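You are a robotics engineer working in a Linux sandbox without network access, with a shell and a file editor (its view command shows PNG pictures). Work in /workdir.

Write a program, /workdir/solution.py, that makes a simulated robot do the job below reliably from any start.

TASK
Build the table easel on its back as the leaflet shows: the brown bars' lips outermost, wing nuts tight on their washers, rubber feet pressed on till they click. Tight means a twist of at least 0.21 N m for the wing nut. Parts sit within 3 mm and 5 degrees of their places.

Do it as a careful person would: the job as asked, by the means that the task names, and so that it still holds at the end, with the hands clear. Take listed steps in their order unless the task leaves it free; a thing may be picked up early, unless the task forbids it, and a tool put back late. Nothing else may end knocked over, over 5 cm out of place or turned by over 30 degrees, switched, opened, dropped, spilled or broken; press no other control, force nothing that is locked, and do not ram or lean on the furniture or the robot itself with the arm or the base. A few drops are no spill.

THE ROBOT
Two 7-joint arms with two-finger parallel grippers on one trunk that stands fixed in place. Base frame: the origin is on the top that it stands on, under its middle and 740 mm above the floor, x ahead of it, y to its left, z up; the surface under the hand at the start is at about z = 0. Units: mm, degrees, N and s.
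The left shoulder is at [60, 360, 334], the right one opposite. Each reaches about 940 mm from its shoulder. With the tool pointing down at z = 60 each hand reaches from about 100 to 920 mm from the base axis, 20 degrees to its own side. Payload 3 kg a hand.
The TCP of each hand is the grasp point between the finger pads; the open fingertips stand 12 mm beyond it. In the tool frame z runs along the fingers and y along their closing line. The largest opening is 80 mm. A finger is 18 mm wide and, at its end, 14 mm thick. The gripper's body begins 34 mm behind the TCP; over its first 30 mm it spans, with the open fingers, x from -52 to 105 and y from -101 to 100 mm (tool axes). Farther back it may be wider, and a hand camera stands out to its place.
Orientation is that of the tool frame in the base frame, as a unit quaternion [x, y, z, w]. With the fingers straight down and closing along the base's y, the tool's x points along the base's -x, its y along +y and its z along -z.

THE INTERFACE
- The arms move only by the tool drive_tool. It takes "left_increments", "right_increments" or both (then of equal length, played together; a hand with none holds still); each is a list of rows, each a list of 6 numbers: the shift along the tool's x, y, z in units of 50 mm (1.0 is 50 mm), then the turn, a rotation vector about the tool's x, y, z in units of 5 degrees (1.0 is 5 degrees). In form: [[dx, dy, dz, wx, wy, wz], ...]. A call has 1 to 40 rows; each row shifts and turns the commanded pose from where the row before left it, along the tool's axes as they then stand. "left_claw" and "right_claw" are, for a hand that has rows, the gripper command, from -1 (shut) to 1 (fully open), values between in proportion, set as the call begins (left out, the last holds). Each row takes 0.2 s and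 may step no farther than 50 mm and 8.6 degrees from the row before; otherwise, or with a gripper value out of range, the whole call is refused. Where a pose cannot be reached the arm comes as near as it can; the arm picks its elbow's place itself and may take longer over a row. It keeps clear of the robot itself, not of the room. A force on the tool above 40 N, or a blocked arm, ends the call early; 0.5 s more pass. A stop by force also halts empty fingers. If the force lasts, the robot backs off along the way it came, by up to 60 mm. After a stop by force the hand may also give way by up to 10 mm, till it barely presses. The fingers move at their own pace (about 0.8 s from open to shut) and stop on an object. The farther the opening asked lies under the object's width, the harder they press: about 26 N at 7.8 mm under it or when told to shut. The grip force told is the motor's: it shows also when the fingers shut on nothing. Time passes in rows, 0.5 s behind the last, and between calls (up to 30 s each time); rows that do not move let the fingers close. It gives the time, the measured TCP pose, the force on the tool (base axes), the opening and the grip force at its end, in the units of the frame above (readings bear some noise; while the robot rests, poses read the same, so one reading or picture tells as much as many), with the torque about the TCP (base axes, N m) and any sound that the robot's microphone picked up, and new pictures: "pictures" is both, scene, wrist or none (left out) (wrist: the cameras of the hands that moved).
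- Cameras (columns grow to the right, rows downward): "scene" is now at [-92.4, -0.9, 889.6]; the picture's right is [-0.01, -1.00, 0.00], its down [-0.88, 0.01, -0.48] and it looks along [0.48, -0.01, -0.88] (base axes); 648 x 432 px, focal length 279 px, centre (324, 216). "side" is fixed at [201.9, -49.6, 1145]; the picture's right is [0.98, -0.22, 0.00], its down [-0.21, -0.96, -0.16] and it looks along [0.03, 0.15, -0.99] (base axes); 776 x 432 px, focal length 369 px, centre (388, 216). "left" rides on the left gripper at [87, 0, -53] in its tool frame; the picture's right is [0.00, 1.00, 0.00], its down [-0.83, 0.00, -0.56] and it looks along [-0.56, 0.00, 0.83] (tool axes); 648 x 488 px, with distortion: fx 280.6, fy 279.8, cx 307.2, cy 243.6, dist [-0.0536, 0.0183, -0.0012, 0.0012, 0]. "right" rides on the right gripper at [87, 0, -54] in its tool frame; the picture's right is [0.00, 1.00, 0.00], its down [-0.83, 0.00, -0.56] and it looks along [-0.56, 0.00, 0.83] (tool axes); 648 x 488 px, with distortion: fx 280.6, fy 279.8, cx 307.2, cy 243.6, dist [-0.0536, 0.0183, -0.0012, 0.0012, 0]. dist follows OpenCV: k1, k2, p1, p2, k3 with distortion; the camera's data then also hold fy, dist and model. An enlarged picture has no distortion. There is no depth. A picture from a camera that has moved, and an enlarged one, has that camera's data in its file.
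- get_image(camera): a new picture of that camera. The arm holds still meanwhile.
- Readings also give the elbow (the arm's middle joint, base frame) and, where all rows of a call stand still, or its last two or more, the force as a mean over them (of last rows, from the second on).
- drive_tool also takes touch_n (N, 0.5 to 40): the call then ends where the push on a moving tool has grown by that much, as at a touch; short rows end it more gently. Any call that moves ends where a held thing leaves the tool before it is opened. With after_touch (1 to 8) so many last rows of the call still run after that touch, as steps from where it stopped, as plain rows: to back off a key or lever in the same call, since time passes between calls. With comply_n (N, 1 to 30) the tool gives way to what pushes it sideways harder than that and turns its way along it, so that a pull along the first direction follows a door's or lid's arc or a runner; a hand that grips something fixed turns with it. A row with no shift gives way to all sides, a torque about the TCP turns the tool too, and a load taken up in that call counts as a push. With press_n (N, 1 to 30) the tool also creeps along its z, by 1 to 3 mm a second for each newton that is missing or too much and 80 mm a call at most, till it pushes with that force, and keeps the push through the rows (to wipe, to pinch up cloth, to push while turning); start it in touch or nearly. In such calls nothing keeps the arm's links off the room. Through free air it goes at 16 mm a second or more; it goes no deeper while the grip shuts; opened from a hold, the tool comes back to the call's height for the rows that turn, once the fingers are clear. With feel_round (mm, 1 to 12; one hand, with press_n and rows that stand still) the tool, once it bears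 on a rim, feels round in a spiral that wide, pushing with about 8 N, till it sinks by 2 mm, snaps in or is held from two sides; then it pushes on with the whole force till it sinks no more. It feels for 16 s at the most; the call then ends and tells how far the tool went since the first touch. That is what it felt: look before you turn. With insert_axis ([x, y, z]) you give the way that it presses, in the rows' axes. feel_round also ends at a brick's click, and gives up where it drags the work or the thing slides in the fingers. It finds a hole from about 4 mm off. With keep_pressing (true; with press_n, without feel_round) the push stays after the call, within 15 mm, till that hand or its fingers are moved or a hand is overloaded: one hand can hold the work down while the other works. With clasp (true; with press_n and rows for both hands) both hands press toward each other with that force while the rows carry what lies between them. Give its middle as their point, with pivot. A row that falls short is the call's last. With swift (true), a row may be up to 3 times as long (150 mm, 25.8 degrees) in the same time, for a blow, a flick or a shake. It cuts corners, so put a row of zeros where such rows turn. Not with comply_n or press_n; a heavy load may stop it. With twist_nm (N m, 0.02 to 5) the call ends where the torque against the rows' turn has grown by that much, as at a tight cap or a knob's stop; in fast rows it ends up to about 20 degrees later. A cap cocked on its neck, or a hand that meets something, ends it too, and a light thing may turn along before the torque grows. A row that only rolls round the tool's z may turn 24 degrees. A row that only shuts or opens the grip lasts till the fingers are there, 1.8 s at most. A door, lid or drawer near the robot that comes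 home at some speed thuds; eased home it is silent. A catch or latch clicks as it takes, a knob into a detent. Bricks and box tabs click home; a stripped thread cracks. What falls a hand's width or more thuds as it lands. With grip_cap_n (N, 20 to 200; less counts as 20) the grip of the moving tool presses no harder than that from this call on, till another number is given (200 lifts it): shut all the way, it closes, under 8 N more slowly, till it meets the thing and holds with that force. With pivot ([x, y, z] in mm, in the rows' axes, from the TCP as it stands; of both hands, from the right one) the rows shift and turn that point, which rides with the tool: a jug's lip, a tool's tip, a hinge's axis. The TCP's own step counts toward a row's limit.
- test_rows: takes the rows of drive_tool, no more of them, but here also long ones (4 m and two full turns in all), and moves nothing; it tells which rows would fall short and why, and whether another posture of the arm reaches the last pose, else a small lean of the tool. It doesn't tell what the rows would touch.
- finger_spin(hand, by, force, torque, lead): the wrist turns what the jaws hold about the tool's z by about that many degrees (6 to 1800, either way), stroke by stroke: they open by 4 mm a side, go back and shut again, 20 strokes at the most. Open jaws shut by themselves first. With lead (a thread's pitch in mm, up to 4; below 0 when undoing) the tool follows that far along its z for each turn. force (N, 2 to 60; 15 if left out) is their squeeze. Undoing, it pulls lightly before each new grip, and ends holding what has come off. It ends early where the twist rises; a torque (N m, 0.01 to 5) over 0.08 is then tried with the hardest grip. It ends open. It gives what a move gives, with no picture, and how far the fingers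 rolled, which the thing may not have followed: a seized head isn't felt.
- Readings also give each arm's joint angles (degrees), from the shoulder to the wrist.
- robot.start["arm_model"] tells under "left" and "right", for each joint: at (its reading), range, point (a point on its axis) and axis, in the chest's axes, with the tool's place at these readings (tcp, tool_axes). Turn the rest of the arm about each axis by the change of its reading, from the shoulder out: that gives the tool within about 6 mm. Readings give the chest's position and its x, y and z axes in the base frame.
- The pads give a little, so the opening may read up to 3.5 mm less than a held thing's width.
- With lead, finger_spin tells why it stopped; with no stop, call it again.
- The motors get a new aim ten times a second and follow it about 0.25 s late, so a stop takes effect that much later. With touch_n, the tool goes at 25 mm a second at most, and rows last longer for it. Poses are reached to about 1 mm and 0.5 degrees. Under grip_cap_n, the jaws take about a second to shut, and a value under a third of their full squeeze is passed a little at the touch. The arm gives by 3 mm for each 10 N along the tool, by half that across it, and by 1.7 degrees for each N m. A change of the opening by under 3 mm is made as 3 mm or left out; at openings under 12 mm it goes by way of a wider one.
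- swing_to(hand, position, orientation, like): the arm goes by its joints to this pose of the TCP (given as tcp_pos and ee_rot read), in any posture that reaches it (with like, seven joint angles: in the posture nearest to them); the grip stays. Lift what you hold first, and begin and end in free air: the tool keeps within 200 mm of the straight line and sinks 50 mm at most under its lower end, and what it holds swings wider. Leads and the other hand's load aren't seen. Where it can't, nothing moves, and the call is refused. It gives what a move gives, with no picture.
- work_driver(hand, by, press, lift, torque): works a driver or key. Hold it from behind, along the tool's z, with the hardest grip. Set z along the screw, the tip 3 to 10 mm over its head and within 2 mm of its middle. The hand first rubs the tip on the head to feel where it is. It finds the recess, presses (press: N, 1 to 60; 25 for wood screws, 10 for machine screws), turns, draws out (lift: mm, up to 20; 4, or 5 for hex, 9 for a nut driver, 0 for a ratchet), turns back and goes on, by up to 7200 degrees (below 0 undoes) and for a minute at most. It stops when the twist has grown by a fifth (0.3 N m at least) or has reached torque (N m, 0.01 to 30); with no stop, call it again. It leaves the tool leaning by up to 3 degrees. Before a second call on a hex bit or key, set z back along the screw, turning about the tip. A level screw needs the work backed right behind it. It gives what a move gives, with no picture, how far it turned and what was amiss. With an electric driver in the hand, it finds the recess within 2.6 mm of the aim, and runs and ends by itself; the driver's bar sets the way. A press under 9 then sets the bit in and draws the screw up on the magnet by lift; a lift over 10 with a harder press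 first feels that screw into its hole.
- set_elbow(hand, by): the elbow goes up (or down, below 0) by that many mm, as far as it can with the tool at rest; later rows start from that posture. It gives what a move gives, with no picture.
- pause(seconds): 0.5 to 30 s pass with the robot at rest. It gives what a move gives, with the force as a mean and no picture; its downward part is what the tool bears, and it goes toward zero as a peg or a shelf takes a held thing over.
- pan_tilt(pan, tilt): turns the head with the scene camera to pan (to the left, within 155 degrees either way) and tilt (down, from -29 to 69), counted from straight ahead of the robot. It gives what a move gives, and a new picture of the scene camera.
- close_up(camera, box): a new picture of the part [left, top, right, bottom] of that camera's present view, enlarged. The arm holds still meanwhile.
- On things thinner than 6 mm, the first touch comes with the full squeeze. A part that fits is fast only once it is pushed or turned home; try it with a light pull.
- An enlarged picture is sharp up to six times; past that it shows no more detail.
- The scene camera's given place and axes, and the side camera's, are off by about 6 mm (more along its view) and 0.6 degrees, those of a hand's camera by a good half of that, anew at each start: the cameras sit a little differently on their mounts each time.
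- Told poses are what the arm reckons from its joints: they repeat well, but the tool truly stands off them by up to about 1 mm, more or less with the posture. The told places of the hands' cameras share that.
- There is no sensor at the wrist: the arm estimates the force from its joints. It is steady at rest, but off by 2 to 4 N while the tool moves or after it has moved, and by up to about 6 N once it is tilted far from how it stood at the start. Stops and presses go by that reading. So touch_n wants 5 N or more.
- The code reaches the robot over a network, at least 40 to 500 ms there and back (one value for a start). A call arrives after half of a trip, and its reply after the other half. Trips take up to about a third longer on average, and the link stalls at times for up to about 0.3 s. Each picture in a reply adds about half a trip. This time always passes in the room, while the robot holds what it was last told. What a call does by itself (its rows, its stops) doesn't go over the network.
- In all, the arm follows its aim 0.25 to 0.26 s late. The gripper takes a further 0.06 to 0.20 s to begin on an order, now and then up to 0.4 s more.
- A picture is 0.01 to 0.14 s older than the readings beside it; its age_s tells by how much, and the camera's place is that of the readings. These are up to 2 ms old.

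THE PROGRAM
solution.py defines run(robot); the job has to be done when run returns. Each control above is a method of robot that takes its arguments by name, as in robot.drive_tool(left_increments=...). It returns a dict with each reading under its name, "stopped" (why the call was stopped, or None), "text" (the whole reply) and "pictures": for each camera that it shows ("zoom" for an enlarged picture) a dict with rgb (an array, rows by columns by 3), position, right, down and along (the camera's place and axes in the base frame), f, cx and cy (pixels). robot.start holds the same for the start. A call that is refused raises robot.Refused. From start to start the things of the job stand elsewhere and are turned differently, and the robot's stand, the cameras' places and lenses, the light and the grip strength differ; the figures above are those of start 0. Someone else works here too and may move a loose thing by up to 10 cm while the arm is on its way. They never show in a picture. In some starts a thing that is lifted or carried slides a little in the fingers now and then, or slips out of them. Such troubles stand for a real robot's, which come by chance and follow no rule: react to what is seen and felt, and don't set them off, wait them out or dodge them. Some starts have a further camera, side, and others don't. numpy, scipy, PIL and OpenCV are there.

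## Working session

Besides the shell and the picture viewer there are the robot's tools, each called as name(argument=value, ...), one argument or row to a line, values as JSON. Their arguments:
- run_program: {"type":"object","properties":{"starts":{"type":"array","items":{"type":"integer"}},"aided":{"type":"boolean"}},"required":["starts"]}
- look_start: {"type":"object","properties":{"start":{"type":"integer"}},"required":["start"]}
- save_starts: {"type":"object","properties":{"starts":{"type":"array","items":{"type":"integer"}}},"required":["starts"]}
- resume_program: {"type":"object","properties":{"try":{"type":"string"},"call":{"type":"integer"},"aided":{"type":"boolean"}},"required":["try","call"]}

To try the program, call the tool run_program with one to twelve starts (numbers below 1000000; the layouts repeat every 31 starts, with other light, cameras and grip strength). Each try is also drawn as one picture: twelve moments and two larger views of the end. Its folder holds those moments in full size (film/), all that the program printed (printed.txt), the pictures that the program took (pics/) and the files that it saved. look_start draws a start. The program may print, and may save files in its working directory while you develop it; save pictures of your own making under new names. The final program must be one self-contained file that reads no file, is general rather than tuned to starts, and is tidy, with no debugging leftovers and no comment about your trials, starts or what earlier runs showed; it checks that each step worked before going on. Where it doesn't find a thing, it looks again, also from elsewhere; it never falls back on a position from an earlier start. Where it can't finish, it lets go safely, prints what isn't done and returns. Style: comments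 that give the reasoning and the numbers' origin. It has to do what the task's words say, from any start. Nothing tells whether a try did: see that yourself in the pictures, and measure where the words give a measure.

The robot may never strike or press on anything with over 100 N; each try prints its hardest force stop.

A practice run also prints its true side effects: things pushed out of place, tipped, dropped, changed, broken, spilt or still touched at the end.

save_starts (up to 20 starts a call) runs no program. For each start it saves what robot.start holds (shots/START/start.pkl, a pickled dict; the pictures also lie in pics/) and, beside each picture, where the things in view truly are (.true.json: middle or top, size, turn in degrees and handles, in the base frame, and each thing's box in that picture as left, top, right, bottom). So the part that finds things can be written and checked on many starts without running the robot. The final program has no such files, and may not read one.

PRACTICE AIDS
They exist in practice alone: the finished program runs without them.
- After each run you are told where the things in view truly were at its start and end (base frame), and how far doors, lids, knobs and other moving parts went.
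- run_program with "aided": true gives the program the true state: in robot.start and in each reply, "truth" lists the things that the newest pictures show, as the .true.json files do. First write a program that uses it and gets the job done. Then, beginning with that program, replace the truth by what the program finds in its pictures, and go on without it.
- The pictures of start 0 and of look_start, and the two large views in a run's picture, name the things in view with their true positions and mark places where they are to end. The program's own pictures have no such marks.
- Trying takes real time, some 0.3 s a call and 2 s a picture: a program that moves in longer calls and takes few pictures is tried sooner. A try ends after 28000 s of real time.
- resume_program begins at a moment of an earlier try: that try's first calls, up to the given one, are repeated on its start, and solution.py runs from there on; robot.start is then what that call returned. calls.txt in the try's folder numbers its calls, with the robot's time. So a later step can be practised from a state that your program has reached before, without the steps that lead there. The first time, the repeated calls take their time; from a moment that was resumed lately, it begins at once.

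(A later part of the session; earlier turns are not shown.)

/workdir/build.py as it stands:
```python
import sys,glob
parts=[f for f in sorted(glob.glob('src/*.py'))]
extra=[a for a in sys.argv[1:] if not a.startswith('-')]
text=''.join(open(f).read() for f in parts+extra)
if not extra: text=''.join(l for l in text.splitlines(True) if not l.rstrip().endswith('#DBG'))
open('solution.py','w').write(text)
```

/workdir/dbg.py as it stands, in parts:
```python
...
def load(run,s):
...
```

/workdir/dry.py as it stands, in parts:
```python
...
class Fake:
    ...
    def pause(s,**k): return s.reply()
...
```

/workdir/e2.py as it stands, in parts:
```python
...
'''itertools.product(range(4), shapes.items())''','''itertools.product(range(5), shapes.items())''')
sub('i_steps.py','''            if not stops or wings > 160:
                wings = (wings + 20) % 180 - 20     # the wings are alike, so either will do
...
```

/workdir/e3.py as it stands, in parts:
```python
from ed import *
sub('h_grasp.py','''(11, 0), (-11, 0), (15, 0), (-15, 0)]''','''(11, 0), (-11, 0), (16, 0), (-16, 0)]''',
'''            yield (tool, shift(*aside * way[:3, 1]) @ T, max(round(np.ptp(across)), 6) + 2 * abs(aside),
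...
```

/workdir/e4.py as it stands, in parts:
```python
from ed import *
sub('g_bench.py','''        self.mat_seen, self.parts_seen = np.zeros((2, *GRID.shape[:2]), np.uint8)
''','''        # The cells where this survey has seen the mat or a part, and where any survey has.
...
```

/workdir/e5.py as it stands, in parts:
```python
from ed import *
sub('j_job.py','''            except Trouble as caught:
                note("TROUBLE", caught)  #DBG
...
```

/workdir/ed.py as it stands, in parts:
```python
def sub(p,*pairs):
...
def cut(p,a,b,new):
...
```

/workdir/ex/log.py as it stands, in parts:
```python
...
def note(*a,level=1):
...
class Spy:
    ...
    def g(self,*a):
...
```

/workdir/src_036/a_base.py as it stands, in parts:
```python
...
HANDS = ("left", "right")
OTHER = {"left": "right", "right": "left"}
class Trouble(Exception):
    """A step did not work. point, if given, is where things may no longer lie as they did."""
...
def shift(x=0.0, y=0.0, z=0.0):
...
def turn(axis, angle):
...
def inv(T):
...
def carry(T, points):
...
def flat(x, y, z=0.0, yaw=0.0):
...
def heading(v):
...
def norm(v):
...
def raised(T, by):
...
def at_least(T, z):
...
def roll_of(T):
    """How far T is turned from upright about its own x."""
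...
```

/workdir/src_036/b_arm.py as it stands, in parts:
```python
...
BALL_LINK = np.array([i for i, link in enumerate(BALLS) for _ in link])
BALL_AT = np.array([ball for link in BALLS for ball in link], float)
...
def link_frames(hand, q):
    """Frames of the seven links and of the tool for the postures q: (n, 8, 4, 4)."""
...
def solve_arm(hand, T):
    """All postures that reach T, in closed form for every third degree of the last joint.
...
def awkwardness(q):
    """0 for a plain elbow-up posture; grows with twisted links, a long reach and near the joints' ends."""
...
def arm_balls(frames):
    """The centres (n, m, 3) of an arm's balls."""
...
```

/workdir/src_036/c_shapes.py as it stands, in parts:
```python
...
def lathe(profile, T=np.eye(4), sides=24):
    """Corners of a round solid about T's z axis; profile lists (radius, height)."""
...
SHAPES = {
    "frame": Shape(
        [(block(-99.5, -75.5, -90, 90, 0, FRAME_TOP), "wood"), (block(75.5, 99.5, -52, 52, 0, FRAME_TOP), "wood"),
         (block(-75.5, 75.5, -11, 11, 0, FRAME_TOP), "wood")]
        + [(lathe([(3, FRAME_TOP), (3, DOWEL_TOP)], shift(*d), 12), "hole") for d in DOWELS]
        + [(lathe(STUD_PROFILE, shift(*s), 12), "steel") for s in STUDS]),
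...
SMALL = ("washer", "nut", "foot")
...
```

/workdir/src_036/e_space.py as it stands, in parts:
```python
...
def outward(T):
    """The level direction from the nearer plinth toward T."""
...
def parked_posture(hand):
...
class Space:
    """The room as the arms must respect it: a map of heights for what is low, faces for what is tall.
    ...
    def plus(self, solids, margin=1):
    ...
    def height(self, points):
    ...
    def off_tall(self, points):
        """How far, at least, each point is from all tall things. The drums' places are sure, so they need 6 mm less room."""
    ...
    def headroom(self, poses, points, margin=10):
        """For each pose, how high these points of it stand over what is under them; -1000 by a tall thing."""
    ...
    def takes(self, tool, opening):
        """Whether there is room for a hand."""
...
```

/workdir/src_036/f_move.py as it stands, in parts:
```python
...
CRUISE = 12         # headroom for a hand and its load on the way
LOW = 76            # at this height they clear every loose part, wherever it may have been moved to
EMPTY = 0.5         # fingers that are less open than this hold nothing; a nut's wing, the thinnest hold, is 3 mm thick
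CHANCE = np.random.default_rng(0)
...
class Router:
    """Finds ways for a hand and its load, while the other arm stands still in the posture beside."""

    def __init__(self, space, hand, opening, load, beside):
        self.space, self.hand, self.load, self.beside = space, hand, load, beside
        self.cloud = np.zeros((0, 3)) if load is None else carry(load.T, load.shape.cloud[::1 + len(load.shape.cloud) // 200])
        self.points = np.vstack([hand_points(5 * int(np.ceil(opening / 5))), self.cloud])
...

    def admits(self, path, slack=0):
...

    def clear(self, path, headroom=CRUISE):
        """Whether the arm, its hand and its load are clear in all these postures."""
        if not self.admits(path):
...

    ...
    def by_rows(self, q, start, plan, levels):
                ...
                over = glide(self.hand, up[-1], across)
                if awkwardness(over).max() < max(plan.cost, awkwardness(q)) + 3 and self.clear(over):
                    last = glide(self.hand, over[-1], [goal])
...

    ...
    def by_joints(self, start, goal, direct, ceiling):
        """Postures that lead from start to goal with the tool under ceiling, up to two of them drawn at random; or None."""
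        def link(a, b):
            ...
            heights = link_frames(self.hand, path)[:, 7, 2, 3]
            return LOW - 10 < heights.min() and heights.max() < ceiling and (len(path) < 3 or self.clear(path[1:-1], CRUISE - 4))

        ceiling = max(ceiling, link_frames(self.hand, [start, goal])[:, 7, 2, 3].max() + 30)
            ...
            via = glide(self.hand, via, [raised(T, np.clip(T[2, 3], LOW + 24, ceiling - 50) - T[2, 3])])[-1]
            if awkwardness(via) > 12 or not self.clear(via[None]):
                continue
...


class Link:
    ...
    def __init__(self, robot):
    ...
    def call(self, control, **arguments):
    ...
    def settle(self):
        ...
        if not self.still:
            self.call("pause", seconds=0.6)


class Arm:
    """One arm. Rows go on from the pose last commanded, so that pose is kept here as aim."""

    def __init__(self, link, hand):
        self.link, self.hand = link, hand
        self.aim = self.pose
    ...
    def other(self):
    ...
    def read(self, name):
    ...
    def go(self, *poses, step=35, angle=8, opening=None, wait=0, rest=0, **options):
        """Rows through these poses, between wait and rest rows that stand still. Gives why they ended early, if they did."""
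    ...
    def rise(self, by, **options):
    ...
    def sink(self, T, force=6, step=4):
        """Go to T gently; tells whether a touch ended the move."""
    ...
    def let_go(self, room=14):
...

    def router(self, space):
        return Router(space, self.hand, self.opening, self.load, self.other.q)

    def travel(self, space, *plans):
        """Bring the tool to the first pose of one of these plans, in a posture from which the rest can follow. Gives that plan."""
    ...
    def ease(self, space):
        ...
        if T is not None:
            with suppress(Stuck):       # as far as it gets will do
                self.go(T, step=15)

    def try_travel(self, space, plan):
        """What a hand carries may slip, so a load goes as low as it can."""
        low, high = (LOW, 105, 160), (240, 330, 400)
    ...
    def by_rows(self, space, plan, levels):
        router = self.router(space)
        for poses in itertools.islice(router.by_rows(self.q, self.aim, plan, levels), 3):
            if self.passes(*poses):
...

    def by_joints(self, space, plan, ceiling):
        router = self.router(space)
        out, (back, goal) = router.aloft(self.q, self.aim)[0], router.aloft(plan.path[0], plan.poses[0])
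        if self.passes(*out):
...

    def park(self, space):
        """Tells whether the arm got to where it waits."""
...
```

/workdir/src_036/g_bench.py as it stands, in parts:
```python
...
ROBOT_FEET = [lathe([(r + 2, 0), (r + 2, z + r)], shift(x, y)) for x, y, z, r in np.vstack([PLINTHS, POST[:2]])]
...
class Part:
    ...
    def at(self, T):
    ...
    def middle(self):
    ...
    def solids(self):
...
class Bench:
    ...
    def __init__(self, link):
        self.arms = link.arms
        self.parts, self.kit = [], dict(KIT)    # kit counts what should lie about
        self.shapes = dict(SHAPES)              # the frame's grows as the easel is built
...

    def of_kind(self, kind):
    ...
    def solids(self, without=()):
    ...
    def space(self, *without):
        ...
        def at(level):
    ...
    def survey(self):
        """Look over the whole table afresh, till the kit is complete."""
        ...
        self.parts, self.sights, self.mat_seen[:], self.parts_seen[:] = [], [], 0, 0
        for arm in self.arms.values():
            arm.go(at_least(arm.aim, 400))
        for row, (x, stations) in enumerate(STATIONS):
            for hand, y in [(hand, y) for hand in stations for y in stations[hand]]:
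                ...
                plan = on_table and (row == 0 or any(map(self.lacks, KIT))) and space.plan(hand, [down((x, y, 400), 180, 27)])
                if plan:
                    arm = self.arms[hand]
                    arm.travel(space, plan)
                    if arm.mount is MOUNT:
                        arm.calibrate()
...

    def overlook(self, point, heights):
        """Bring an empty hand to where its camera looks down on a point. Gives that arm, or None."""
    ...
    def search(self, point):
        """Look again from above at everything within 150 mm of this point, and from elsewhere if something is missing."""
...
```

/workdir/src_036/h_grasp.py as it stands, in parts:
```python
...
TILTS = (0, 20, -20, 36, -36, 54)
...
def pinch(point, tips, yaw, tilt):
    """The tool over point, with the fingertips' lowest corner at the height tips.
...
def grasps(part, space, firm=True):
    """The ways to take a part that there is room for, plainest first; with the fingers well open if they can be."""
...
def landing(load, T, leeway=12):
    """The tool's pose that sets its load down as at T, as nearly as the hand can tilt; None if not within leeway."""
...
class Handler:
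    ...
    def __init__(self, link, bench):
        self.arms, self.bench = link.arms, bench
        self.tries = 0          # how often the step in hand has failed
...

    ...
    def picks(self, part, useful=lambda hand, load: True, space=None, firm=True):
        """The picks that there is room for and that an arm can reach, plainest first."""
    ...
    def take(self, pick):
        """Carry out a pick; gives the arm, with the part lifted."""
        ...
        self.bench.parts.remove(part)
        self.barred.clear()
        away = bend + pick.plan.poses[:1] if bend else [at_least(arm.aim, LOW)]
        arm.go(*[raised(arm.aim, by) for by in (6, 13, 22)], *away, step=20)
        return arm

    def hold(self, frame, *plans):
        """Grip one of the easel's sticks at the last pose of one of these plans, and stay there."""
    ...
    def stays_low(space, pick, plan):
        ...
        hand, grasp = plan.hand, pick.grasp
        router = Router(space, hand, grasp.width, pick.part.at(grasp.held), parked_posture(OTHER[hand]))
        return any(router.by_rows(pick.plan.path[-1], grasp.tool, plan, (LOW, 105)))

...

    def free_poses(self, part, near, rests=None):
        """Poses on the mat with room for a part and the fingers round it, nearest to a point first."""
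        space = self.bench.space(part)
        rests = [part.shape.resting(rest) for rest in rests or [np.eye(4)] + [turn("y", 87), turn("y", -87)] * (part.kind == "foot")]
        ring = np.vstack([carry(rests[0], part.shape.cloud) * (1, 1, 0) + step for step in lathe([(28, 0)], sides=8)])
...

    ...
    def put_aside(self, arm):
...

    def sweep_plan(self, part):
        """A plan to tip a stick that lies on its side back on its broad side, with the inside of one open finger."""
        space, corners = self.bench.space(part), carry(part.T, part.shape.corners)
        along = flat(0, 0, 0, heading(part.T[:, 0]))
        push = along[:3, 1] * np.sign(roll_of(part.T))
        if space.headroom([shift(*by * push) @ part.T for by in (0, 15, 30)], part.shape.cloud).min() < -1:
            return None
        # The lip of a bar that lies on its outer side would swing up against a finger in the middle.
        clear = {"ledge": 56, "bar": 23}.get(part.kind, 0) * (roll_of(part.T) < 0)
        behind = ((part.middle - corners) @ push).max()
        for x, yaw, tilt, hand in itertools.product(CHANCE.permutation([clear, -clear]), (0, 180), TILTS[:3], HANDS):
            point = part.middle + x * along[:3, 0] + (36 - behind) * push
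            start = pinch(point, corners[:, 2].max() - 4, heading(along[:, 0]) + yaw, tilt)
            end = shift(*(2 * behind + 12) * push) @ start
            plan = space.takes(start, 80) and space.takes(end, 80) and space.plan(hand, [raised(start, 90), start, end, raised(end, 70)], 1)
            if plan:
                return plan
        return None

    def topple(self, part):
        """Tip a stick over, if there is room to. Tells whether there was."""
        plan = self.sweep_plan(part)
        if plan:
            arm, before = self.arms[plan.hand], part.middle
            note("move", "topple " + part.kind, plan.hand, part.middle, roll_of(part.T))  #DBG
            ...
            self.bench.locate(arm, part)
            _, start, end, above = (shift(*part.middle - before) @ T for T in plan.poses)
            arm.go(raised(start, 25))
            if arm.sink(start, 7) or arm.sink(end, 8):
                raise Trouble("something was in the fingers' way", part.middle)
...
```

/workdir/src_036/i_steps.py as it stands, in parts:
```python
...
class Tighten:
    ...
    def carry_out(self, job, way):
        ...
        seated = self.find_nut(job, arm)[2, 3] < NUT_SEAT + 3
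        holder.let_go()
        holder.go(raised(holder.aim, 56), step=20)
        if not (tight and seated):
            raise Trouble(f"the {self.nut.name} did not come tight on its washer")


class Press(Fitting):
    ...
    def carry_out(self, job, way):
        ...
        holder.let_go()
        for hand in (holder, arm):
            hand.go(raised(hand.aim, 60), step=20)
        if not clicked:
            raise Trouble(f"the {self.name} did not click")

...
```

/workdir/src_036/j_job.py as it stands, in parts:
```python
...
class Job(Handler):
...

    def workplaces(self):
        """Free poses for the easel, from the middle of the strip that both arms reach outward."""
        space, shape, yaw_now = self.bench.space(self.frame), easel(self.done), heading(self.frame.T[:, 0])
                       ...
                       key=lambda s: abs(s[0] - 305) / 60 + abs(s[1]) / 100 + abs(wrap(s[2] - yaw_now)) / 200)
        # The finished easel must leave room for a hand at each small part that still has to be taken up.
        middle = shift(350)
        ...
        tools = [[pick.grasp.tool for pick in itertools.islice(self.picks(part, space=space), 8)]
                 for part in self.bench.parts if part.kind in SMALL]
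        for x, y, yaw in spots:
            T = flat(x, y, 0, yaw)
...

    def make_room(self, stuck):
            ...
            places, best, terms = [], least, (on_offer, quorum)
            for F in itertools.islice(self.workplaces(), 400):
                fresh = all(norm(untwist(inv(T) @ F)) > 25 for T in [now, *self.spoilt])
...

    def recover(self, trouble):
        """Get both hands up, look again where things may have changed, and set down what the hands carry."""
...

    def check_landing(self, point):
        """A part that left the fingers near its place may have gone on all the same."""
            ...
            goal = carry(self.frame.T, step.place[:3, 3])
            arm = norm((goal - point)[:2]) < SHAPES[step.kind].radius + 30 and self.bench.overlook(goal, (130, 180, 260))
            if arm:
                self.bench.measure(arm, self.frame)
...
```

```bash
cd /workdir && cat > e1.py <<'EOF'
from ed import *
# --- wide berth
sub('f_move.py','''EMPTY = 0.5 ''','''BERTHS = (25, 8)    # room to leave by a leaflet on the way, if it can be had and at the least; its place is known to about 5 mm
EMPTY = 0.5 ''')
sub('f_move.py','''    def __init__(self, space, hand, opening, load, beside):
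        self.space, self.hand, self.load, self.beside = space, hand, load, beside
''','''    def __init__(self, space, hand, opening, load, beside, berth):
        self.space, self.hand, self.load, self.beside, self.berth = space, hand, load, beside, berth
''')
sub('f_move.py','''    def clear(self, path, headroom=CRUISE):
''','''    def off_tall(self, path):
        """For each posture, how far the arm, its hand and its load are from all tall things."""
        frames = link_frames(self.hand, path)
        links = (self.space.off_tall(arm_balls(frames)) - BALL_AT[:, 3])[:, (BALL_LINK > 1) & (BALL_LINK < 7)]
        return np.minimum(links.min(1), self.space.off_tall(np.array([carry(T, self.points) for T in frames[:, 7]])).min(1))

    def keeps_off(self, path):
        """Whether a way gives tall things their berth, or at least comes no nearer to them than its ends are."""
        room = self.off_tall(path)
        return room.min() > min(self.berth, room[0] - 2, room[-1] - 2)

    def clear(self, path, headroom=CRUISE):
''')
sub('f_move.py','''awkwardness(q)) + 3 and self.clear(over):''','''awkwardness(q)) + 3 and self.clear(over) and self.keeps_off(over):''')
sub('f_move.py','''            return LOW - 10 < heights.min() and heights.max() < ceiling and (len(path) < 3 or self.clear(path[1:-1], CRUISE - 4))
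''','''            return (LOW - 10 < heights.min() and heights.max() < ceiling
                    and (len(path) < 3 or self.clear(path[1:-1], CRUISE - 4)) and self.keeps_off(np.vstack([a, path])))
''')
sub('f_move.py','''not self.clear(via[None]):''','''not self.clear(via[None]) or self.off_tall(via)[0] < self.berth:''')
sub('f_move.py','''    def router(self, space):
        return Router(space, self.hand, self.opening, self.load, self.other.q)
''','''    def router(self, space, berth=0):
        return Router(space, self.hand, self.opening, self.load, self.other.q, berth)
''')
cut('f_move.py','''        with suppress(Stuck):
            return any(self.by_rows(''','''        for poses in itertools.islice(router.by_rows(''','''        heights = [(low + high, 1000)] if self.load is None else [(low, 200), (high, 1000)]
        with suppress(Stuck):
            for (levels, ceiling), berth in itertools.product(heights, BERTHS):
                router = self.router(space, berth)
                if self.by_rows(router, plan, levels) or self.by_joints(router, plan, ceiling):
                    return True
        return False

    def by_rows(self, router, plan, levels):
''')
sub('f_move.py','''    def by_joints(self, space, plan, ceiling):
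        router = self.router(space)
''','''    def by_joints(self, router, plan, ceiling):
''')
sub('h_grasp.py','''parked_posture(OTHER[hand]))
        return any(router''','''parked_posture(OTHER[hand]), min(BERTHS))
        return any(router''')
# --- lift
sub('f_move.py','''            self.call("pause", seconds=0.6)
''','''            self.call("pause", seconds=0.6)

    def lift(self, level, step=20):
        """Take both hands straight up to a level, or as far as they get. One may have to wait for the other."""
        for arm in [*self.arms.values()] * 2:
            with suppress(Stuck):
                arm.go(at_least(arm.aim, level), step=step)
''')
sub('g_bench.py','''        self.arms = link.arms
        self.parts, self.kit''','''        self.link, self.arms = link, link.arms
        self.parts, self.kit''')
sub('g_bench.py','''        for arm in self.arms.values():
            arm.go(at_least(arm.aim, 400))
''','''        if self.table is None:
            self.link.lift(400, 35)
''')
sub('i_steps.py','''        holder.go(raised(holder.aim, 56), step=20)
''','''        arm.link.lift(LOW + 6)
''')
sub('i_steps.py','''        for hand in (holder, arm):
            hand.go(raised(hand.aim, 60), step=20)
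''','''        arm.link.lift(LOW + 6)
''')
sub('j_job.py','''            with suppress(Stuck):       # as far as it gets will do
                arm.go(at_least(arm.aim, LOW + 14), step=10)
        if trouble.point is not None:
            self.check_landing(trouble.point)
            self.bench.search''','''        self.bench.link.lift(LOW + 14, 10)
        self.check_landing(trouble.point)
        if trouble.point is not None:
            self.bench.search''')
sub('j_job.py','''            arm = norm((goal - point)[:2]) < SHAPES[step.kind].radius + 30 and self.bench.overlook(goal, (130, 180, 260))
''','''            near = point is None or norm((goal - point)[:2]) < SHAPES[step.kind].radius + 30
            arm = near and self.bench.overlook(goal, (130, 180, 260))
''')
# --- drifting elbow
sub('i_steps.py','''                if plan:
                    yield plan

    def way(self, site, hand, _):''','''                if plan and site.space.admits(hand, self.drift(plan), slack=99).all():
                    yield plan

    @staticmethod
    def drift(plan):
        """The postures that strokes lead to in time: the robot swings its elbow out till the last joint stays under 100 degrees."""
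        end = plan.path[abs(plan.path[:, 6]).argmax()]
        q = solve_arm(plan.hand, link_frames(plan.hand, end)[0, 7])
        return np.vstack([end, q[(100 < q[:, 6] * np.sign(end[6])) & (abs(q[:, 6]) < abs(end[6])) & (abs(q - end).max(1) < 80)]])

    def way(self, site, hand, _):''')
# --- keep the site free
sub('h_grasp.py','''        space = self.bench.space(part)
        rests = [part''','''        space = self.bench.space(part).plus(self.reserved())
        rests = [part''')
sub('h_grasp.py','''    def free_poses(self, part''','''    def reserved(self):
        """The solids of the easel as it will lie when it is finished."""
        return [solid for frame in self.bench.of_kind("frame") for solid in easel(len(STEPS)).at(frame.T)]

    def free_poses(self, part''')
sub('j_job.py','''    def workplaces(self):
        """Free poses for the easel, from the middle of the strip that both arms reach outward."""''','''    def workplaces(self, roomy=True):
        """Free poses for the easel, from the middle of the strip that both arms reach outward."""''')
sub('j_job.py','''        # The finished easel must leave room for a hand at each small part that still has to be taken up.''','''        # In a roomy place the finished easel leaves room for a hand at each small part that still has to be taken up.''')
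sub('j_job.py','''for part in self.bench.parts if part.kind in SMALL]
        for x, y, yaw''','''for part in self.bench.parts if part.kind in SMALL and roomy]
        for x, y, yaw''')
sub('j_job.py','''itertools.islice(self.workplaces(), 400)''','''itertools.islice(self.workplaces(on_offer is offers), 400)''')
sub('j_job.py','''        self.barred.clear()
        raise Trouble("no place was found for the easel")''','''        self.barred.clear()
        # Failing all that, a loose part that is in the easel's way has to give way instead.
        zone = Space().plus(self.reserved(), 20)
        intruders = [part for part in self.bench.parts if part.kind not in ("frame", "board") and zone.height(carry(part.T, part.shape.cloud)).any()]
        if not any(self.move(part, self.free_poses(part, part.middle, [part.T] * part.rolled)) for part in intruders):
            raise Trouble("no place was found for the easel")''')
EOF
python e1.py; grep -n "stand_back" -A8 src/j_job.py | head -30; cat ed.py
```

```text
264:    def stand_back(self):
265-        """Set down what the hands still carry, and take them well clear."""
266-        for action in (lambda: self.recover(Trouble("")), *[lambda a=arm: a.park(self.bench.space()) for arm in self.arms.values()]):
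267-            try:
268-                action()
269-            except Trouble as trouble:
270-                print(f"While standing back, {trouble}.")
271-
272-
--
278:        job.stand_back()
279-    if trouble:
280-        print(f"Stopped because {trouble}. Not done:", ", ".join(step.name for step in STEPS[job.done:]))
281-    else:
282-        print("The easel is built.")
283-    note("RESULT", job.done, len(STEPS), trouble)  #DBG
def sub(p,*pairs):
    p='src/'+p if '/' not in p else p
    s=open(p).read()
    for a,b in zip(pairs[::2],pairs[1::2]):
        assert s.count(a)==1,(p,a,s.count(a)); s=s.replace(a,b)
    open(p,'w').write(s)
def cut(p,a,b,new):
    p='src/'+p if '/' not in p else p
    s=open(p).read(); assert s.count(a)==1,(a,s.count(a)); i=s.index(a); j=s.index(b,i) if b else len(s); open(p,'w').write(s[:i]+new+s[j:])
```

```bash
cd /workdir && cat > e2.py <<'EOF'
from ed import *
sub('j_job.py','''[part.T] * part.rolled))''','''[part.T] if part.rolled else None))''')
cut('j_job.py','''    def recover(self, trouble):''','''    def check_landing(''','''    def withdraw(self):
        """Let go of what is not being carried, and get both hands up."""
        for arm in self.arms.values():
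            arm.aim, arm.anchored = arm.pose, False
            if arm.load is None and arm.aim[2, 3] < LOW:
                arm.let_go(8)
        self.link.lift(LOW + 14, 10)

    def unload(self):
        for arm in self.arms.values():
            if arm.load is not None:
                self.put_aside(arm)

    def recover(self, trouble):
        """Get both hands up, look again where things may have changed, and set down what the hands carry."""
        self.withdraw()
        self.check_landing(trouble.point)
        if trouble.point is not None:
            self.bench.search(trouble.point)
        self.unload()

''')
cut('j_job.py','''        for action in (lambda: self.recover''','''            try:
                action()''','''        def park():
            for arm in [*self.arms.values()] * 2:       # one may have to wait for the other
                arm.park(self.bench.space())

        for action in (self.withdraw, self.unload, park):
''')
sub('h_grasp.py','''        self.arms, self.bench = link.arms, bench''','''        self.link, self.arms, self.bench = link, link.arms, bench''')
sub('i_steps.py','''        holder.let_go()
        arm.link.lift(LOW + 6)
        if not (tight''','''        holder.let_go()
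        job.link.lift(LOW + 6)
        if not (tight''','''        arm.link.lift(LOW + 6)
        if not clicked''','''        job.link.lift(LOW + 6)
        if not clicked''')
cut('h_grasp.py','''    def sweep_plan(self, part):''','''    def topple(self, part):''','''    def sweep_plan(self, part):
        """A plan to tip a stick that lies on its side back on its broad side, with the inside of one open finger.

        Against a level push the pad's friction holds the stick's face down, and the stick only slides; so the
        finger climbs as that face has to, from 3 mm before the stick till it is just over the top.
        """
        space, corners = self.bench.space(part), part.solids[0]
        along = flat(0, 0, 0, heading(part.T[:, 0]))
        push = along[:3, 1] * np.sign(roll_of(part.T))
        if space.headroom([shift(*by * push) @ part.T for by in (0, 15, 30)], part.shape.cloud).min() < -1:
            return None
        aside = {"ledge": 56, "bar": 23}.get(part.kind, 0)       # a lip would swing up against a finger in the middle
        behind = ((part.middle - corners) @ push).max()
        for x, yaw, tilt, hand in itertools.product(CHANCE.permutation([aside, -aside]), (0, 180), TILTS[:3], HANDS):
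            point = part.middle + x * along[:3, 0] + (37 - behind) * push
            start = pinch(point, corners[:, 2].max() - 11, heading(along[:, 0]) + yaw, tilt)
            crest, end = (shift(*by * push) @ raised(start, 12.5) for by in (16, 24))
            plan = (space.takes(start, 80) and space.takes(raised(end, -8), 80)
                    and space.plan(hand, [raised(start, 90), start, crest, end, raised(end, 70)], 1))
            if plan:
                return plan
        return None

''')
sub('h_grasp.py','''            _, start, end, above = (''','''            _, start, crest, end, above = (''','''            if arm.sink(start, 7) or arm.sink(end, 8):''','''            if arm.sink(start, 7) or arm.go(crest, end, step=4, touch_n=8):''')
EOF
python e2.py; python build.py ex/log.py; ./lg 036 259 150 200 | head -20; ls ex; cat ex/log.py | head -60
```

```text
153 180 in hand leg [-0.08 0.02 -0.09 0 0.05 -0] 0.95
153 180 locate frame 0.93 [-1.38 0.27 0]
157 183 begun -5.37 0
159 184 in hand leg [-0 -0.01 0.03 -0 -0.01 -0.01] 0.98
160 188 left to go 0.42
162 189 in hand leg [-0.29 -0.03 0.16 0 -0.11 -0.03] 0.70
167 194 laid first leg [-0.58 0.58 0.76 0 0.31 0.07] 1.8 0.89
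167 194 STEP second leg
167 194 move topple leg left [345.78 -169.46 9] 90.0
174 209 locate leg 0.95 [-0.14 -0.96 0]
186 228 seen ['leg'] [345 -147 10] 76 leg 0.77 90 [333.34 -155 9] 92
187 228 seen ['foot'] [303 61 10] 15 foot 0.5 87 [295.69 62.61 8.05] -1
188 228 move topple leg left [358.63 -148.18 9] 90.0
195 242 locate leg 0.80 [1.86 -0.89 0]
base.py
cap.py
e1.py
e2.py
e3.py
e4.py
e5.py
fix0.py
h.py
kin.py
log.py
p1.py
p2.py
p3.py
p4.py
p5.py
p6.py
p7.py
r1.py
sk.py
sv.py
sv2.py
sv3.py

import pickle,time,traceback
np.set_printoptions(precision=2,suppress=True,linewidth=200)
LOG=open('log.txt','w'); VIEWS=[]; STATE=dict(n=0,t=0,truth=[],level=1)
def note(*a,level=1):
    if level<=STATE['level']: print('%d %.0f'%(STATE['n'],STATE['t']),*a,file=LOG,flush=True)
def tag(view,name,**k):
    VIEWS.append(dict(name=name,n=view.n,tool=view.tool,T=view.T,opening=view.opening,mat=view.mat,f=view.f,centre=view.centre,hiders=list(view.hiders),known=view.known,screens=view.screens,blob=view.blob,**k))
_init=View.__init__
def _new(self,*a): _init(self,*a); self.n=STATE['n']
View.__init__=_new
class Spy:
    def __init__(s,r): s.r=r; s.start=r.start; s.Refused=r.Refused; s.f=open('spy.txt','w'); STATE['truth']+=r.start.get('truth',[])
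    def __getattr__(s,name):
        def f(**k):
            short={a:('%dx'%len(b) if 'increments' in a else np.round(b,2).tolist() if isinstance(b,(list,float)) else b) for a,b in k.items()}
            try: r=getattr(s.r,name)(**k)
            except s.r.Refused as e:
                STATE['n']+=1; print(STATE['n'],name,short,'REFUSED',e,file=s.f,flush=True); raise
            STATE['n']+=1; STATE['t']=r.get('t',STATE['t']); STATE['truth']+=r.get('truth',[])
            h=[h for h in HANDS if any(h in str(x) for x in list(k)+[k.get('hand'),k.get('camera')])]
            extra=[l for l in r['text'].split('\n') if not l.startswith(('left_','right_','t:','chest','head pan'))]
            print(STATE['n'],'%.1f'%STATE['t'],name,short,*['| %s p%s F%s M%s o%s q%s'%(x[0],r.get(x+'_tcp_pos'),r.get(x+'_force'),r.get(x+'_wrist_torque'),r.get(x+'_opening'),np.round(r.get(x+'_joint angles',[])).astype(int).tolist()) for x in h],' / '.join(extra)[:400] if name!='close_up' else '',file=s.f,flush=True)
            return r
        return f
_sv=Bench.survey
def _survey(self):
    _sv(self)
    if 'extra' not in STATE: STATE['extra']=dict(parts=[(p.kind,p.T.copy(),p.score) for p in self.parts],heights=self.room.heights[::4,::4].copy(),tall=self.room.tall,table=self.table[::4,::4].copy())
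Bench.survey=_survey
def _guard(cls,name):
    f=getattr(cls,name)
    def g(self,*a):
        if STATE['t']>2750 and name=='do': raise KeyboardInterrupt
        try: return f(self,*a)
        except Trouble: raise
        except Exception:
            note('CRASH',traceback.format_exc()); STATE['crash']=STATE.get('crash',0)+1
            if STATE['crash']>3: raise KeyboardInterrupt
            raise Trouble('crash')
    setattr(cls,name,g)
_guard(Job,'do'); _guard(Job,'recover')
_run=globals().get('run')
def run(robot):
    t=time.process_time()
    try: (globals().get('main') or _run)(Spy(robot))
    except BaseException: note(traceback.format_exc())
    note('END cpu %.0f'%(time.process_time()-t))
    pickle.dump(dict(views=VIEWS,truth=STATE['truth'],extra=STATE.get('extra')),open('views.pkl','wb')); print('\n'*3000)
```

```bash
cd /workdir && cat ex/r1.py; ./sp 036 259 164 168 150
```

```text
def main(robot):
    link=Link.__new__(Link); link.robot=robot; link.reading=dict(robot.start); link.reading['pictures']={h:None for h in HANDS}; link.still=True
    link.arms={h:Arm(link,h) for h in HANDS}; arm=link.arms['left']
    robot.get_image(camera='scene')
    for x,y,z,yaw in [(388,456,76,159),(410,394,77,141),(419,328,78,122),(415,259,79,104),(398,190,80,85),(368,125,81,67)]:
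        arm.go(down((x,y,z),yaw),pictures='scene')
164 191.6 {right: 4x} | r p[184.9,18.6,85.2] F[1,-1.8,0.1] M[0.18,0.05,0.11] o31.3 q[62,8,9,156,-4,17,87] 
165 192.5 {right: 1x} | r p[184.7,18.6,112.3] F[1.1,-0.1,0.7] M[-0.14,0.16,0] o31.3 q[62,2,10,156,-1,22,85] 
166 193.7 pause {seconds: 0.6} 
167 193.7 close_up {camera: right,box: [0,0,648,488]} | r pNone FNone MNone oNone q[] 
168 193.7 test_rows {right: 10x} | r pNone FNone MNone oNone q[] every row is in reach
```

```bash
cd /workdir && cat > ex/res.py <<'EOF'

def resumed(robot,done):
    pics={h:robot.get_image(camera=h)['pictures'][h] for h in HANDS}
    robot.start=dict(robot.pause(seconds=0.5)); robot.start['pictures']=pics
    job=Job(robot)
    for _ in range(done): job.advance(1)
    return job
EOF
cat > ex/r2.py <<'EOF'

def main(robot):
    job=resumed(robot,2); B=job.bench; B.survey()
    def tip(kind):
        for _ in range(4):
            part=next((p for p in B.of_kind(kind) if p.rolled),None)
            note('STATE',kind,[(round(roll_of(p.T)),p.middle.round()) for p in B.of_kind(kind)])
            if not part: return
            try:
                if not job.improve(STEPS[2],part,np.array([300,0,0.])): note('cannot'); return
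            except Trouble as t:
                note('TROUBLE',t); job.recover(t)
    tip('leg')
    for kind,roll in (('ledge',70),('bar',70),('ledge',-70),('bar',-70)):
        try:
            part=B.of_kind(kind)[0]
            if part.rolled: continue
            pick=next(job.picks(part)); arm=job.take(pick)
            done=False
            for T in itertools.islice(job.free_poses(part,np.array([330,-150,0.])),300):
                tool=raised(T@turn('x',roll*0.8)@inv(arm.load.T),0); tool[2,3]=85
                plan=B.space().takes(tool,50) and B.space().plan(arm.hand,[raised(tool,60),tool])
                if plan: break
            arm.travel(B.space(),plan); arm.go(tool); arm.let_go(); arm.rise(60); B.search(T[:3,3]); tip(kind)
        except Trouble as t:
            note('TROUBLE',t); job.recover(t)
EOF
python build.py ex/res.py ex/r2.py ex/log.py; python -c "import solution"; rm -f log.txt
```

```text
(no output)
```

resume_program(
  try="036_start259",
  call=166,
)

```text
start 259: the program ran to its end; ended at 406 s after 164 calls; force stops 0; side effects: none; picture: runs/037_start259/film.png
truly, at the start (base frame, mm): easel back frame middle [293.0, -427.0, 25.0], turned -20.0 degrees; easel leg middle [442.0, -206.0, 6.0], turned 5.0 degrees; easel leg middle [345.0, -153.0, 6.0], turned 5.0 degrees; easel mast middle [464.0, -33.0, 6.0], turned 152.0 degrees; canvas ledge middle [416.0, -793.0, 16.0], turned -97.0 degrees; top clamp bar middle [549.0, -790.0, 12.0], turned -115.0 degrees; easel washer middle [228.0, -709.0, 18.0], turned 92.0 degrees; easel washer middle [230.0, -761.0, 18.0], turned 92.0 degrees; easel washer middle [232.0, -813.0, 18.0], turned 92.0 degrees; easel washer middle [235.0, -865.0, 18.0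], turned 92.0 degrees; wing nut middle [372.0, -619.0, 9.0], turned 84.0 degrees; wing nut middle [81.0, -574.0, 9.0], turned 123.0 degrees; wing nut middle [327.0, -903.0, 5.0], turned 174.0 degrees; wing nut middle [185.0, -973.0, 9.0], turned 156.0 degrees; rubber foot middle [132.0, -662.0, 10.0], turned -69.0 degrees; rubber foot middle [162.0, -813.0, 10.0], turned -4.0 degrees
truly, at the end (base frame, mm): easel back frame middle [200.0, -40.0, 25.0], turned 0.0 degrees; easel leg middle [175.0, 22.0, 20.0], turned -68.0 degrees; easel leg middle [345.0, -146.0, 6.0], turned 92.0 degrees; easel mast middle [237.0, -40.0, 20.0], turned 0.0 degrees; canvas ledge middle [320.0, -290.0, 16.0], turned -3.0 degrees; top clamp bar middle [331.0, -239.0, 7.0], turned 3.0 degrees; easel washer middle [228.0, -709.0, 18.0], turned 92.0 degrees; easel washer middle [230.0, -761.0, 18.0], turned 92.0 degrees; easel washer middle [232.0, -813.0, 18.0], turned 92.0 degrees; easel washer middle [235.0, -865.0, 18.0], turned 92.0 degrees; wing nut middle [372.0, -619.0, 9.0], turned 84.0 degrees; wing nut middle [81.0, -574.0, 9.0], turned 123.0 degrees; wing nut middle [327.0, -903.0, 5.0], turned 174.0 degrees; wing nut middle [185.0, -973.0, 9.0], turned 156.0 degrees; rubber foot middle [132.0, -662.0, 10.0], turned -69.0 degrees; rubber foot middle [162.0, -813.0, 10.0], turned -4.0 degrees
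```

```bash
cd /workdir; ./lg 037 259 0 400 | grep -v "seen \['\(foot\|nut\|washer\)" | tail -60
```

```text
23 219 seen ['frame', 'leg', 'ledge'] [210 3 10] 97 frame 0.87 0 [201.25 -39.25 0] 0
33 233 seen ['leg', 'ledge'] [347 -169 10] 76 leg 0.86 90 [370.39 -161.48 9] -86
43 244 seen ['board'] [280 -782 10] 67 board 0.78 0 [279.39 -783.1 0] 0
44 244 seen ['ledge', 'bar'] [420 -792 10] 54 ledge 0.91 0 [415.53 -792.14 0] 0
45 244 seen ['bar'] [553 -796 10] 33 bar 0.94 0 [549.11 -789.26 0] 0
59 254 STATE leg [(90, array([345., -169., 9]))]
59 254 move topple leg left [345.35 -169.16 9] 90.0
64 267 locate leg 0.95 [0.08 -1.22 0]
76 288 seen ['leg'] [345 -142 10] 75 leg 0.93 0 [370.02 -144.04 0] 0
77 288 STATE leg [(0, array([345., -145., 6]))]
82 298 locate ledge 0.92 [-0.72 -1.2 0]
86 303 grip 23.5 20.5 27.5 [0.39 0.04 -0.8]
88 304 in hand ledge [-0.06 0.04 -0.09 0.27 -0.19 0.19] 0.85
100 319 seen ['leg', 'ledge'] [345 -145 10] 75 leg 0.93 0 [369.9 -144.01 0] 0
101 319 seen ['ledge'] [311 -210 10] 54 ledge 0.91 0 [310.98 -209.98 0] 0
103 319 STATE ledge [(0, array([311., -210., 16]))]
111 334 locate bar 0.99 [-0.5 -1.95 0]
115 339 grip 23.5 20.5 27.5 [0.48 0.21 0.1]
117 341 in hand bar [-0.54 -0.22 -0.23 0 0.29 0.13] 1.00
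130 366 seen ['leg', 'ledge', 'bar'] [311 -207 10] 55 bar 0.76 143 [330.46 -231.19 16.81] -87
131 366 seen ['leg', 'ledge'] [346 -149 10] 75 leg 0.91 0 [369.96 -143.74 0] 0
138 375 seen ['ledge'] [311 -207 10] 55 ledge 0.85 0 [310.7 -207.8 0] 0
139 375 STATE bar [(143, array([331., -238., 7]))]
139 375 cannot
144 383 locate ledge 0.97 [0.78 -0.15 0]
148 388 grip 23.5 20.5 27.5 [-0.12 1.19 0.45]
150 389 in hand ledge [-0.05 0.99 0 -0.32 0.47 -0.89] 1.00
162 403 seen ['ledge', 'bar'] [320 -290 10] 54 ledge 0.91 0 [320.08 -289.97 0] 0
163 403 seen ['bar'] [331 -235 10] 36 bar 0.97 143 [330.47 -231.03 16.81] -87
164 403 STATE ledge [(0, array([320., -290., 16]))]
164 403 END cpu 31
```

```bash
cd /workdir && cat > t51.py <<'EOF'
from dry import *
c=load(37,259); e=c['extra']; r=Fake(); job=Job(r); B=job.bench
B.room=Space(e['heights'].repeat(4,0).repeat(4,1),e['tall']).plus(ROBOT_FEET); B.table=e['table'].repeat(4,0).repeat(4,1)
B.parts=[Part(k,SHAPES[k],T,sc) for k,T,sc in e['parts']]
job.advance(1);job.advance(1)
for n in (139,164):
    for d in c['views']:
        if d['n']<=n and d['name'] in('clue',) and d.get('kind') in('leg','bar','ledge') and d['score']>0.55: B.of_kind(d['kind'])[0].T=d['T1']
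    bar=B.of_kind('bar')[0]
    print(n,roll_of(bar.T),bar.T[:3,:3].round(2),job.sweep_plan(bar) is not None,len(grasps(bar,B.space(),False)),len(list(itertools.islice(job.picks(bar,firm=False),10))))
    rest=turn('x',roll_of(bar.T))
    poses=list(itertools.islice(job.free_poses(bar,bar.middle,[rest]),20))
    print([job.sweep_plan(bar.at(T)) is not None for T in poses])
    print([landing(bar.at(g.held),poses[0]) is not None for g in grasps(bar,B.space(),False)[:10]])
EOF
python build.py; OMP_NUM_THREADS=1 python t51.py
```

```text
139 143.0 [[ 1.    0.04  0.03]
 [ 0.05 -0.8  -0.6 ]
 [ 0.    0.6  -0.8 ]] False 0 0
[False, True, False, True, True, False, True, False, True, True, True, True, True, True, True, False, True, False, True, True]
[]
164 143.0 [[ 1.    0.04  0.03]
 [ 0.05 -0.8  -0.6 ]
 [ 0.    0.6  -0.8 ]] True 77 10
[False, False, False, False, False, False, False, False, False, False, False, True, False, False, True, True, True, True, True, False]
[True, True, True, True, True, True, True, True, True, True]
```

```bash
cd /workdir && cat > ex/r2.py <<'EOF'

def main(robot):
    job=resumed(robot,2); B=job.bench; B.survey()
    def tip(kind):
        for _ in range(5):
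            part=next((p for p in B.of_kind(kind) if p.rolled),None)
            note('STATE',kind,[(round(roll_of(p.T)),p.middle.round()) for p in B.of_kind(kind)])
            if not part: return
            try:
                if not (job.improve(STEPS[2],part,np.array([300,0,0.])) or job.uncover(part)): note('cannot'); return
            except Trouble as t:
                note('TROUBLE',t); job.recover(t)
    tip('bar')
    for kind,roll in (('ledge',85),('ledge',-85),('bar',-85)):
        try:
            part=B.of_kind(kind)[0]
            if part.rolled: continue
            pick=next(job.picks(part)); arm=job.take(pick)
            for T in itertools.islice(job.free_poses(part,np.array([380,-650,0.])),600):
                tool=raised(T@turn('x',roll)@inv(arm.load.T),0); tool[2,3]=112
                if B.space().headroom(T,lathe([(100,0),(60,0),(30,0)]))[0]<0: continue
                plan=B.space().takes(tool,50) and B.space().plan(arm.hand,[raised(tool,60),tool])
                if plan: break
            arm.travel(B.space(),plan); arm.go(tool); arm.let_go(); arm.go(raised(arm.aim,60)@turn('x',0)); 
            arm.go(shift(*(-60*arm.aim[:3,2]))@arm.aim); arm.load=None
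            B.search(T[:3,3]); tip(kind)
        except Trouble as t:
            note('TROUBLE',t); job.recover(t)
EOF
python build.py ex/res.py ex/r2.py ex/log.py; python -c "import solution"; rm -f log.txt; tail -3 runs/037_start259/calls.txt | cut -c1-150
```

```text
328 403.3 s close_up
329 404.2 s close_up
330 405.7 s close_up
```

resume_program(
  try="037_start259",
  call=330,
)

```text
start 259: the program ran to its end; ended at 831 s after 312 calls; force stops 0; side effects: none; picture: runs/038_start259/film.png
truly, at the start (base frame, mm): easel back frame middle [293.0, -427.0, 25.0], turned -20.0 degrees; easel leg middle [442.0, -206.0, 6.0], turned 5.0 degrees; easel leg middle [345.0, -153.0, 6.0], turned 5.0 degrees; easel mast middle [464.0, -33.0, 6.0], turned 152.0 degrees; canvas ledge middle [416.0, -793.0, 16.0], turned -97.0 degrees; top clamp bar middle [549.0, -790.0, 12.0], turned -115.0 degrees; easel washer middle [228.0, -709.0, 18.0], turned 92.0 degrees; easel washer middle [230.0, -761.0, 18.0], turned 92.0 degrees; easel washer middle [232.0, -813.0, 18.0], turned 92.0 degrees; easel washer middle [235.0, -865.0, 18.0], turned 92.0 degrees; wing nut middle [372.0, -619.0, 9.0], turned 84.0 degrees; wing nut middle [81.0, -574.0, 9.0], turned 123.0 degrees; wing nut middle [327.0, -903.0, 5.0], turned 174.0 degrees; wing nut middle [185.0, -973.0, 9.0], turned 156.0 degrees; rubber foot middle [132.0, -662.0, 10.0], turned -69.0 degrees; rubber foot middle [162.0, -813.0, 10.0], turned -4.0 degrees
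truly, at the end (base frame, mm): easel back frame middle [200.0, -40.0, 25.0], turned 0.0 degrees; easel leg middle [175.0, 22.0, 20.0], turned -68.0 degrees; easel leg middle [345.0, -145.0, 6.0], turned -85.0 degrees; easel mast middle [237.0, -40.0, 20.0], turned 0.0 degrees; canvas ledge middle [375.0, -541.0, 7.0], turned -18.0 degrees; top clamp bar middle [302.0, -246.0, 7.0], turned 3.0 degrees; easel washer middle [228.0, -709.0, 18.0], turned 92.0 degrees; easel washer middle [230.0, -761.0, 18.0], turned 92.0 degrees; easel washer middle [232.0, -813.0, 18.0], turned 92.0 degrees; easel washer middle [235.0, -865.0, 18.0], turned 92.0 degrees; wing nut middle [372.0, -619.0, 9.0], turned 84.0 degrees; wing nut middle [81.0, -574.0, 9.0], turned 123.0 degrees; wing nut middle [327.0, -903.0, 5.0], turned 174.0 degrees; wing nut middle [185.0, -973.0, 9.0], turned 156.0 degrees; rubber foot middle [132.0, -662.0, 10.0], turned -69.0 degrees; rubber foot middle [162.0, -813.0, 10.0], turned -4.0 degrees
```

```bash
cd /workdir; ./lg 038 259 0 400 | grep -v "seen \['\(foot\|nut\|washer\|leg'\]\)" | tail -70
```

```text
21 425 seen ['frame', 'leg', 'ledge'] [209 1 10] 96 frame 0.88 0 [201.37 -39.33 0] 0
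22 425 seen ['leg', 'ledge'] [348 -144 10] 75 leg 0.92 0 [372.02 -144 0] 0
33 439 seen ['ledge', 'bar'] [317 -293 10] 54 ledge 0.9 0 [316.98 -292.54 0] 0
34 439 seen ['bar'] [331 -238 10] 36 bar 0.97 143 [329.99 -230.95 16.81] -87
43 450 seen ['board'] [279 -782 10] 67 board 0.8 0 [279.14 -783.06 0] 0
57 459 STATE bar [(143, array([330., -238., 7]))]
57 459 move topple bar left [330.37 -238.16 7.22] 143.0
64 474 locate bar 0.98 [0.23 -1.05 0]
76 494 seen ['leg', 'ledge'] [346 -147 10] 75 leg 0.92 0 [370.07 -143.68 0] 0
77 494 seen ['ledge', 'bar'] [317 -294 10] 54 ledge 0.9 0 [317.21 -292.72 0] 0
78 494 seen ['bar'] [331 -235 10] 36 bar 0.97 143 [329.9 -227.1 16.81] -84
79 494 STATE bar [(143, array([331., -234., 7]))]
79 494 move topple bar left [330.71 -234.28 7.22] 143.0
86 511 locate bar 0.99 [-0.14 -1.26 0]
98 530 seen ['leg', 'ledge'] [345 -143 10] 75 leg 0.92 0 [369.68 -143.96 0] 0
99 530 seen ['ledge', 'bar'] [317 -292 10] 54 ledge 0.9 0 [316.99 -293.09 0] 0
100 530 seen ['bar'] [331 -234 10] 36 bar 0.96 143 [329.69 -227.34 16.81] -81
101 530 STATE bar [(143, array([331., -234., 7]))]
101 530 move topple bar left [330.86 -234.47 7.22] 143.0
108 547 locate bar 0.99 [0.37 -0.68 0]
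120 566 seen ['leg', 'ledge'] [345 -143 10] 75 leg 0.91 0 [369.6 -143.47 0] 0
121 566 seen ['ledge', 'bar'] [317 -292 10] 54 ledge 0.9 0 [316.91 -292.62 0] 0
122 566 seen ['bar'] [330 -228 10] 36 bar 0.95 143 [329.19 -223.35 16.81] -83
124 566 STATE bar [(143, array([330., -231., 7]))]
124 566 move topple bar left [330.06 -230.52 7.22] 143.0
131 583 locate bar 0.99 [0.33 -1.34 0]
143 602 seen ['leg', 'ledge'] [345 -143 10] 75 leg 0.9 0 [369.81 -143.62 0] 0
144 602 seen ['ledge', 'bar'] [317 -295 10] 54 ledge 0.9 0 [317.09 -292.73 0] 0
145 602 seen ['bar'] [330 -230 10] 36 bar 0.96 143 [329.29 -222.91 16.81] -80
146 602 STATE bar [(143, array([331., -230., 7]))]
146 602 move topple bar left [330.56 -230.02 7.22] 143.0
153 620 locate bar 0.99 [0.4 -1.31 0]
165 638 seen ['leg', 'ledge'] [346 -146 10] 75 leg 0.91 0 [369.86 -143.67 0] 0
166 638 seen ['ledge', 'bar'] [317 -293 10] 54 ledge 0.89 0 [317.2 -292.85 0] 0
167 638 seen ['bar'] [330 -226 10] 36 bar 0.96 143 [328.85 -219.65 16.81] -77
175 657 locate ledge 0.98 [0.85 -0.92 0]
179 662 grip 23.5 20.5 27.5 [-0.54 -0.04 -0.3]
181 663 in hand ledge [0.69 -0.18 -0.2 0.19 -0.18 0.02] 0.96
201 690 seen ['ledge'] [384 -78 10] 45 ledge 0.83 5 [379.44 -97.06 7.44] 97
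201 690 STATE ledge [(-2, array([379., -96., 23]))]
211 705 locate ledge 0.93 [0.19 -2.47 1.93]
215 710 grip 23.5 20.5 27.5 [0.14 -0.2 0.49]
217 711 in hand ledge [-0.38 -0.06 -0.76 0.22 0.62 -0.06] 0.90
231 733 seen ['ledge'] [375 -537 10] 56 ledge 0.83 129 [373.03 -546.02 17.03] 73
232 733 STATE ledge [(129, array([377., -534., 7]))]
232 733 move topple ledge right [376.58 -534.11 6.96] 129.0
237 740 locate ledge 0.89 [-0.05 -0.13 0]
247 752 seen ['ledge'] [375 -540 10] 56 ledge 0.85 129 [372.75 -547.8 17.03] 75
248 752 STATE ledge [(129, array([376., -536., 7]))]
248 752 move topple ledge right [376.04 -535.8 6.96] 129.0
253 759 locate ledge 0.67 [-0.82 -0.32 0]
253 759 seen ['ledge'] [376 -536 7] 15 ledge 0.76 129 [371.91 -548.1 17.03] 75
263 772 seen ['ledge'] [374 -543 10] 56 ledge 0.87 129 [372.36 -549.88 17.03] 73
264 772 STATE ledge [(129, array([376., -538., 7]))]
264 772 move topple ledge right [375.94 -537.97 6.96] 129.0
269 779 locate ledge 0.68 [-0.8 -0.18 0]
269 779 seen ['ledge'] [376 -538 7] 15 ledge 0.76 129 [371.54 -550.05 17.03] 73
279 791 seen ['ledge'] [374 -544 10] 56 ledge 0.85 129 [371.49 -551.57 17.03] 72
280 791 STATE ledge [(129, array([375., -540., 7]))]
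280 791 move topple ledge right [375.38 -539.76 6.96] 129.0
285 799 locate ledge 0.88 [-0.16 -0.45 0]
295 810 seen ['ledge'] [373 -545 10] 56 ledge 0.82 129 [371.28 -551.98 17.03] 72
296 810 STATE ledge [(129, array([375., -540., 7]))]
296 810 move topple ledge right [375.12 -540.16 6.96] 129.0
301 818 locate ledge 0.86 [0.02 -0.49 0]
311 829 seen ['ledge'] [374 -545 10] 56 ledge 0.82 129 [371.33 -552.39 17.03] 72
312 829 END cpu 62
```

```bash
cd /workdir && cat > e3.py <<'EOF'
from ed import *
sub('h_grasp.py','''        behind = ((part.middle - corners) @ push).max()
''','''        behind = (part.middle - corners) @ push
        edge = corners[behind > behind.max() - 1, 2].max()      # the height of the edge that the finger meets
''','''(37 - behind) * push''','''(37 - behind.max()) * push''','''corners[:, 2].max() - 11,''','''edge - 11,''',
'''till it is just over the top.''','''till it is just over the edge.''')
EOF
python e3.py; python - <<'EOF'
s=open('/workdir/ex/r2.py').read()
s=s[:s.index("    for kind,roll in")]
open('/workdir/ex/r3.py','w').write(s.replace("range(5)","range(4)"))
EOF
python build.py ex/res.py ex/r3.py ex/log.py; python -c "import solution"; rm -f log.txt
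```

```text
(no output)
```

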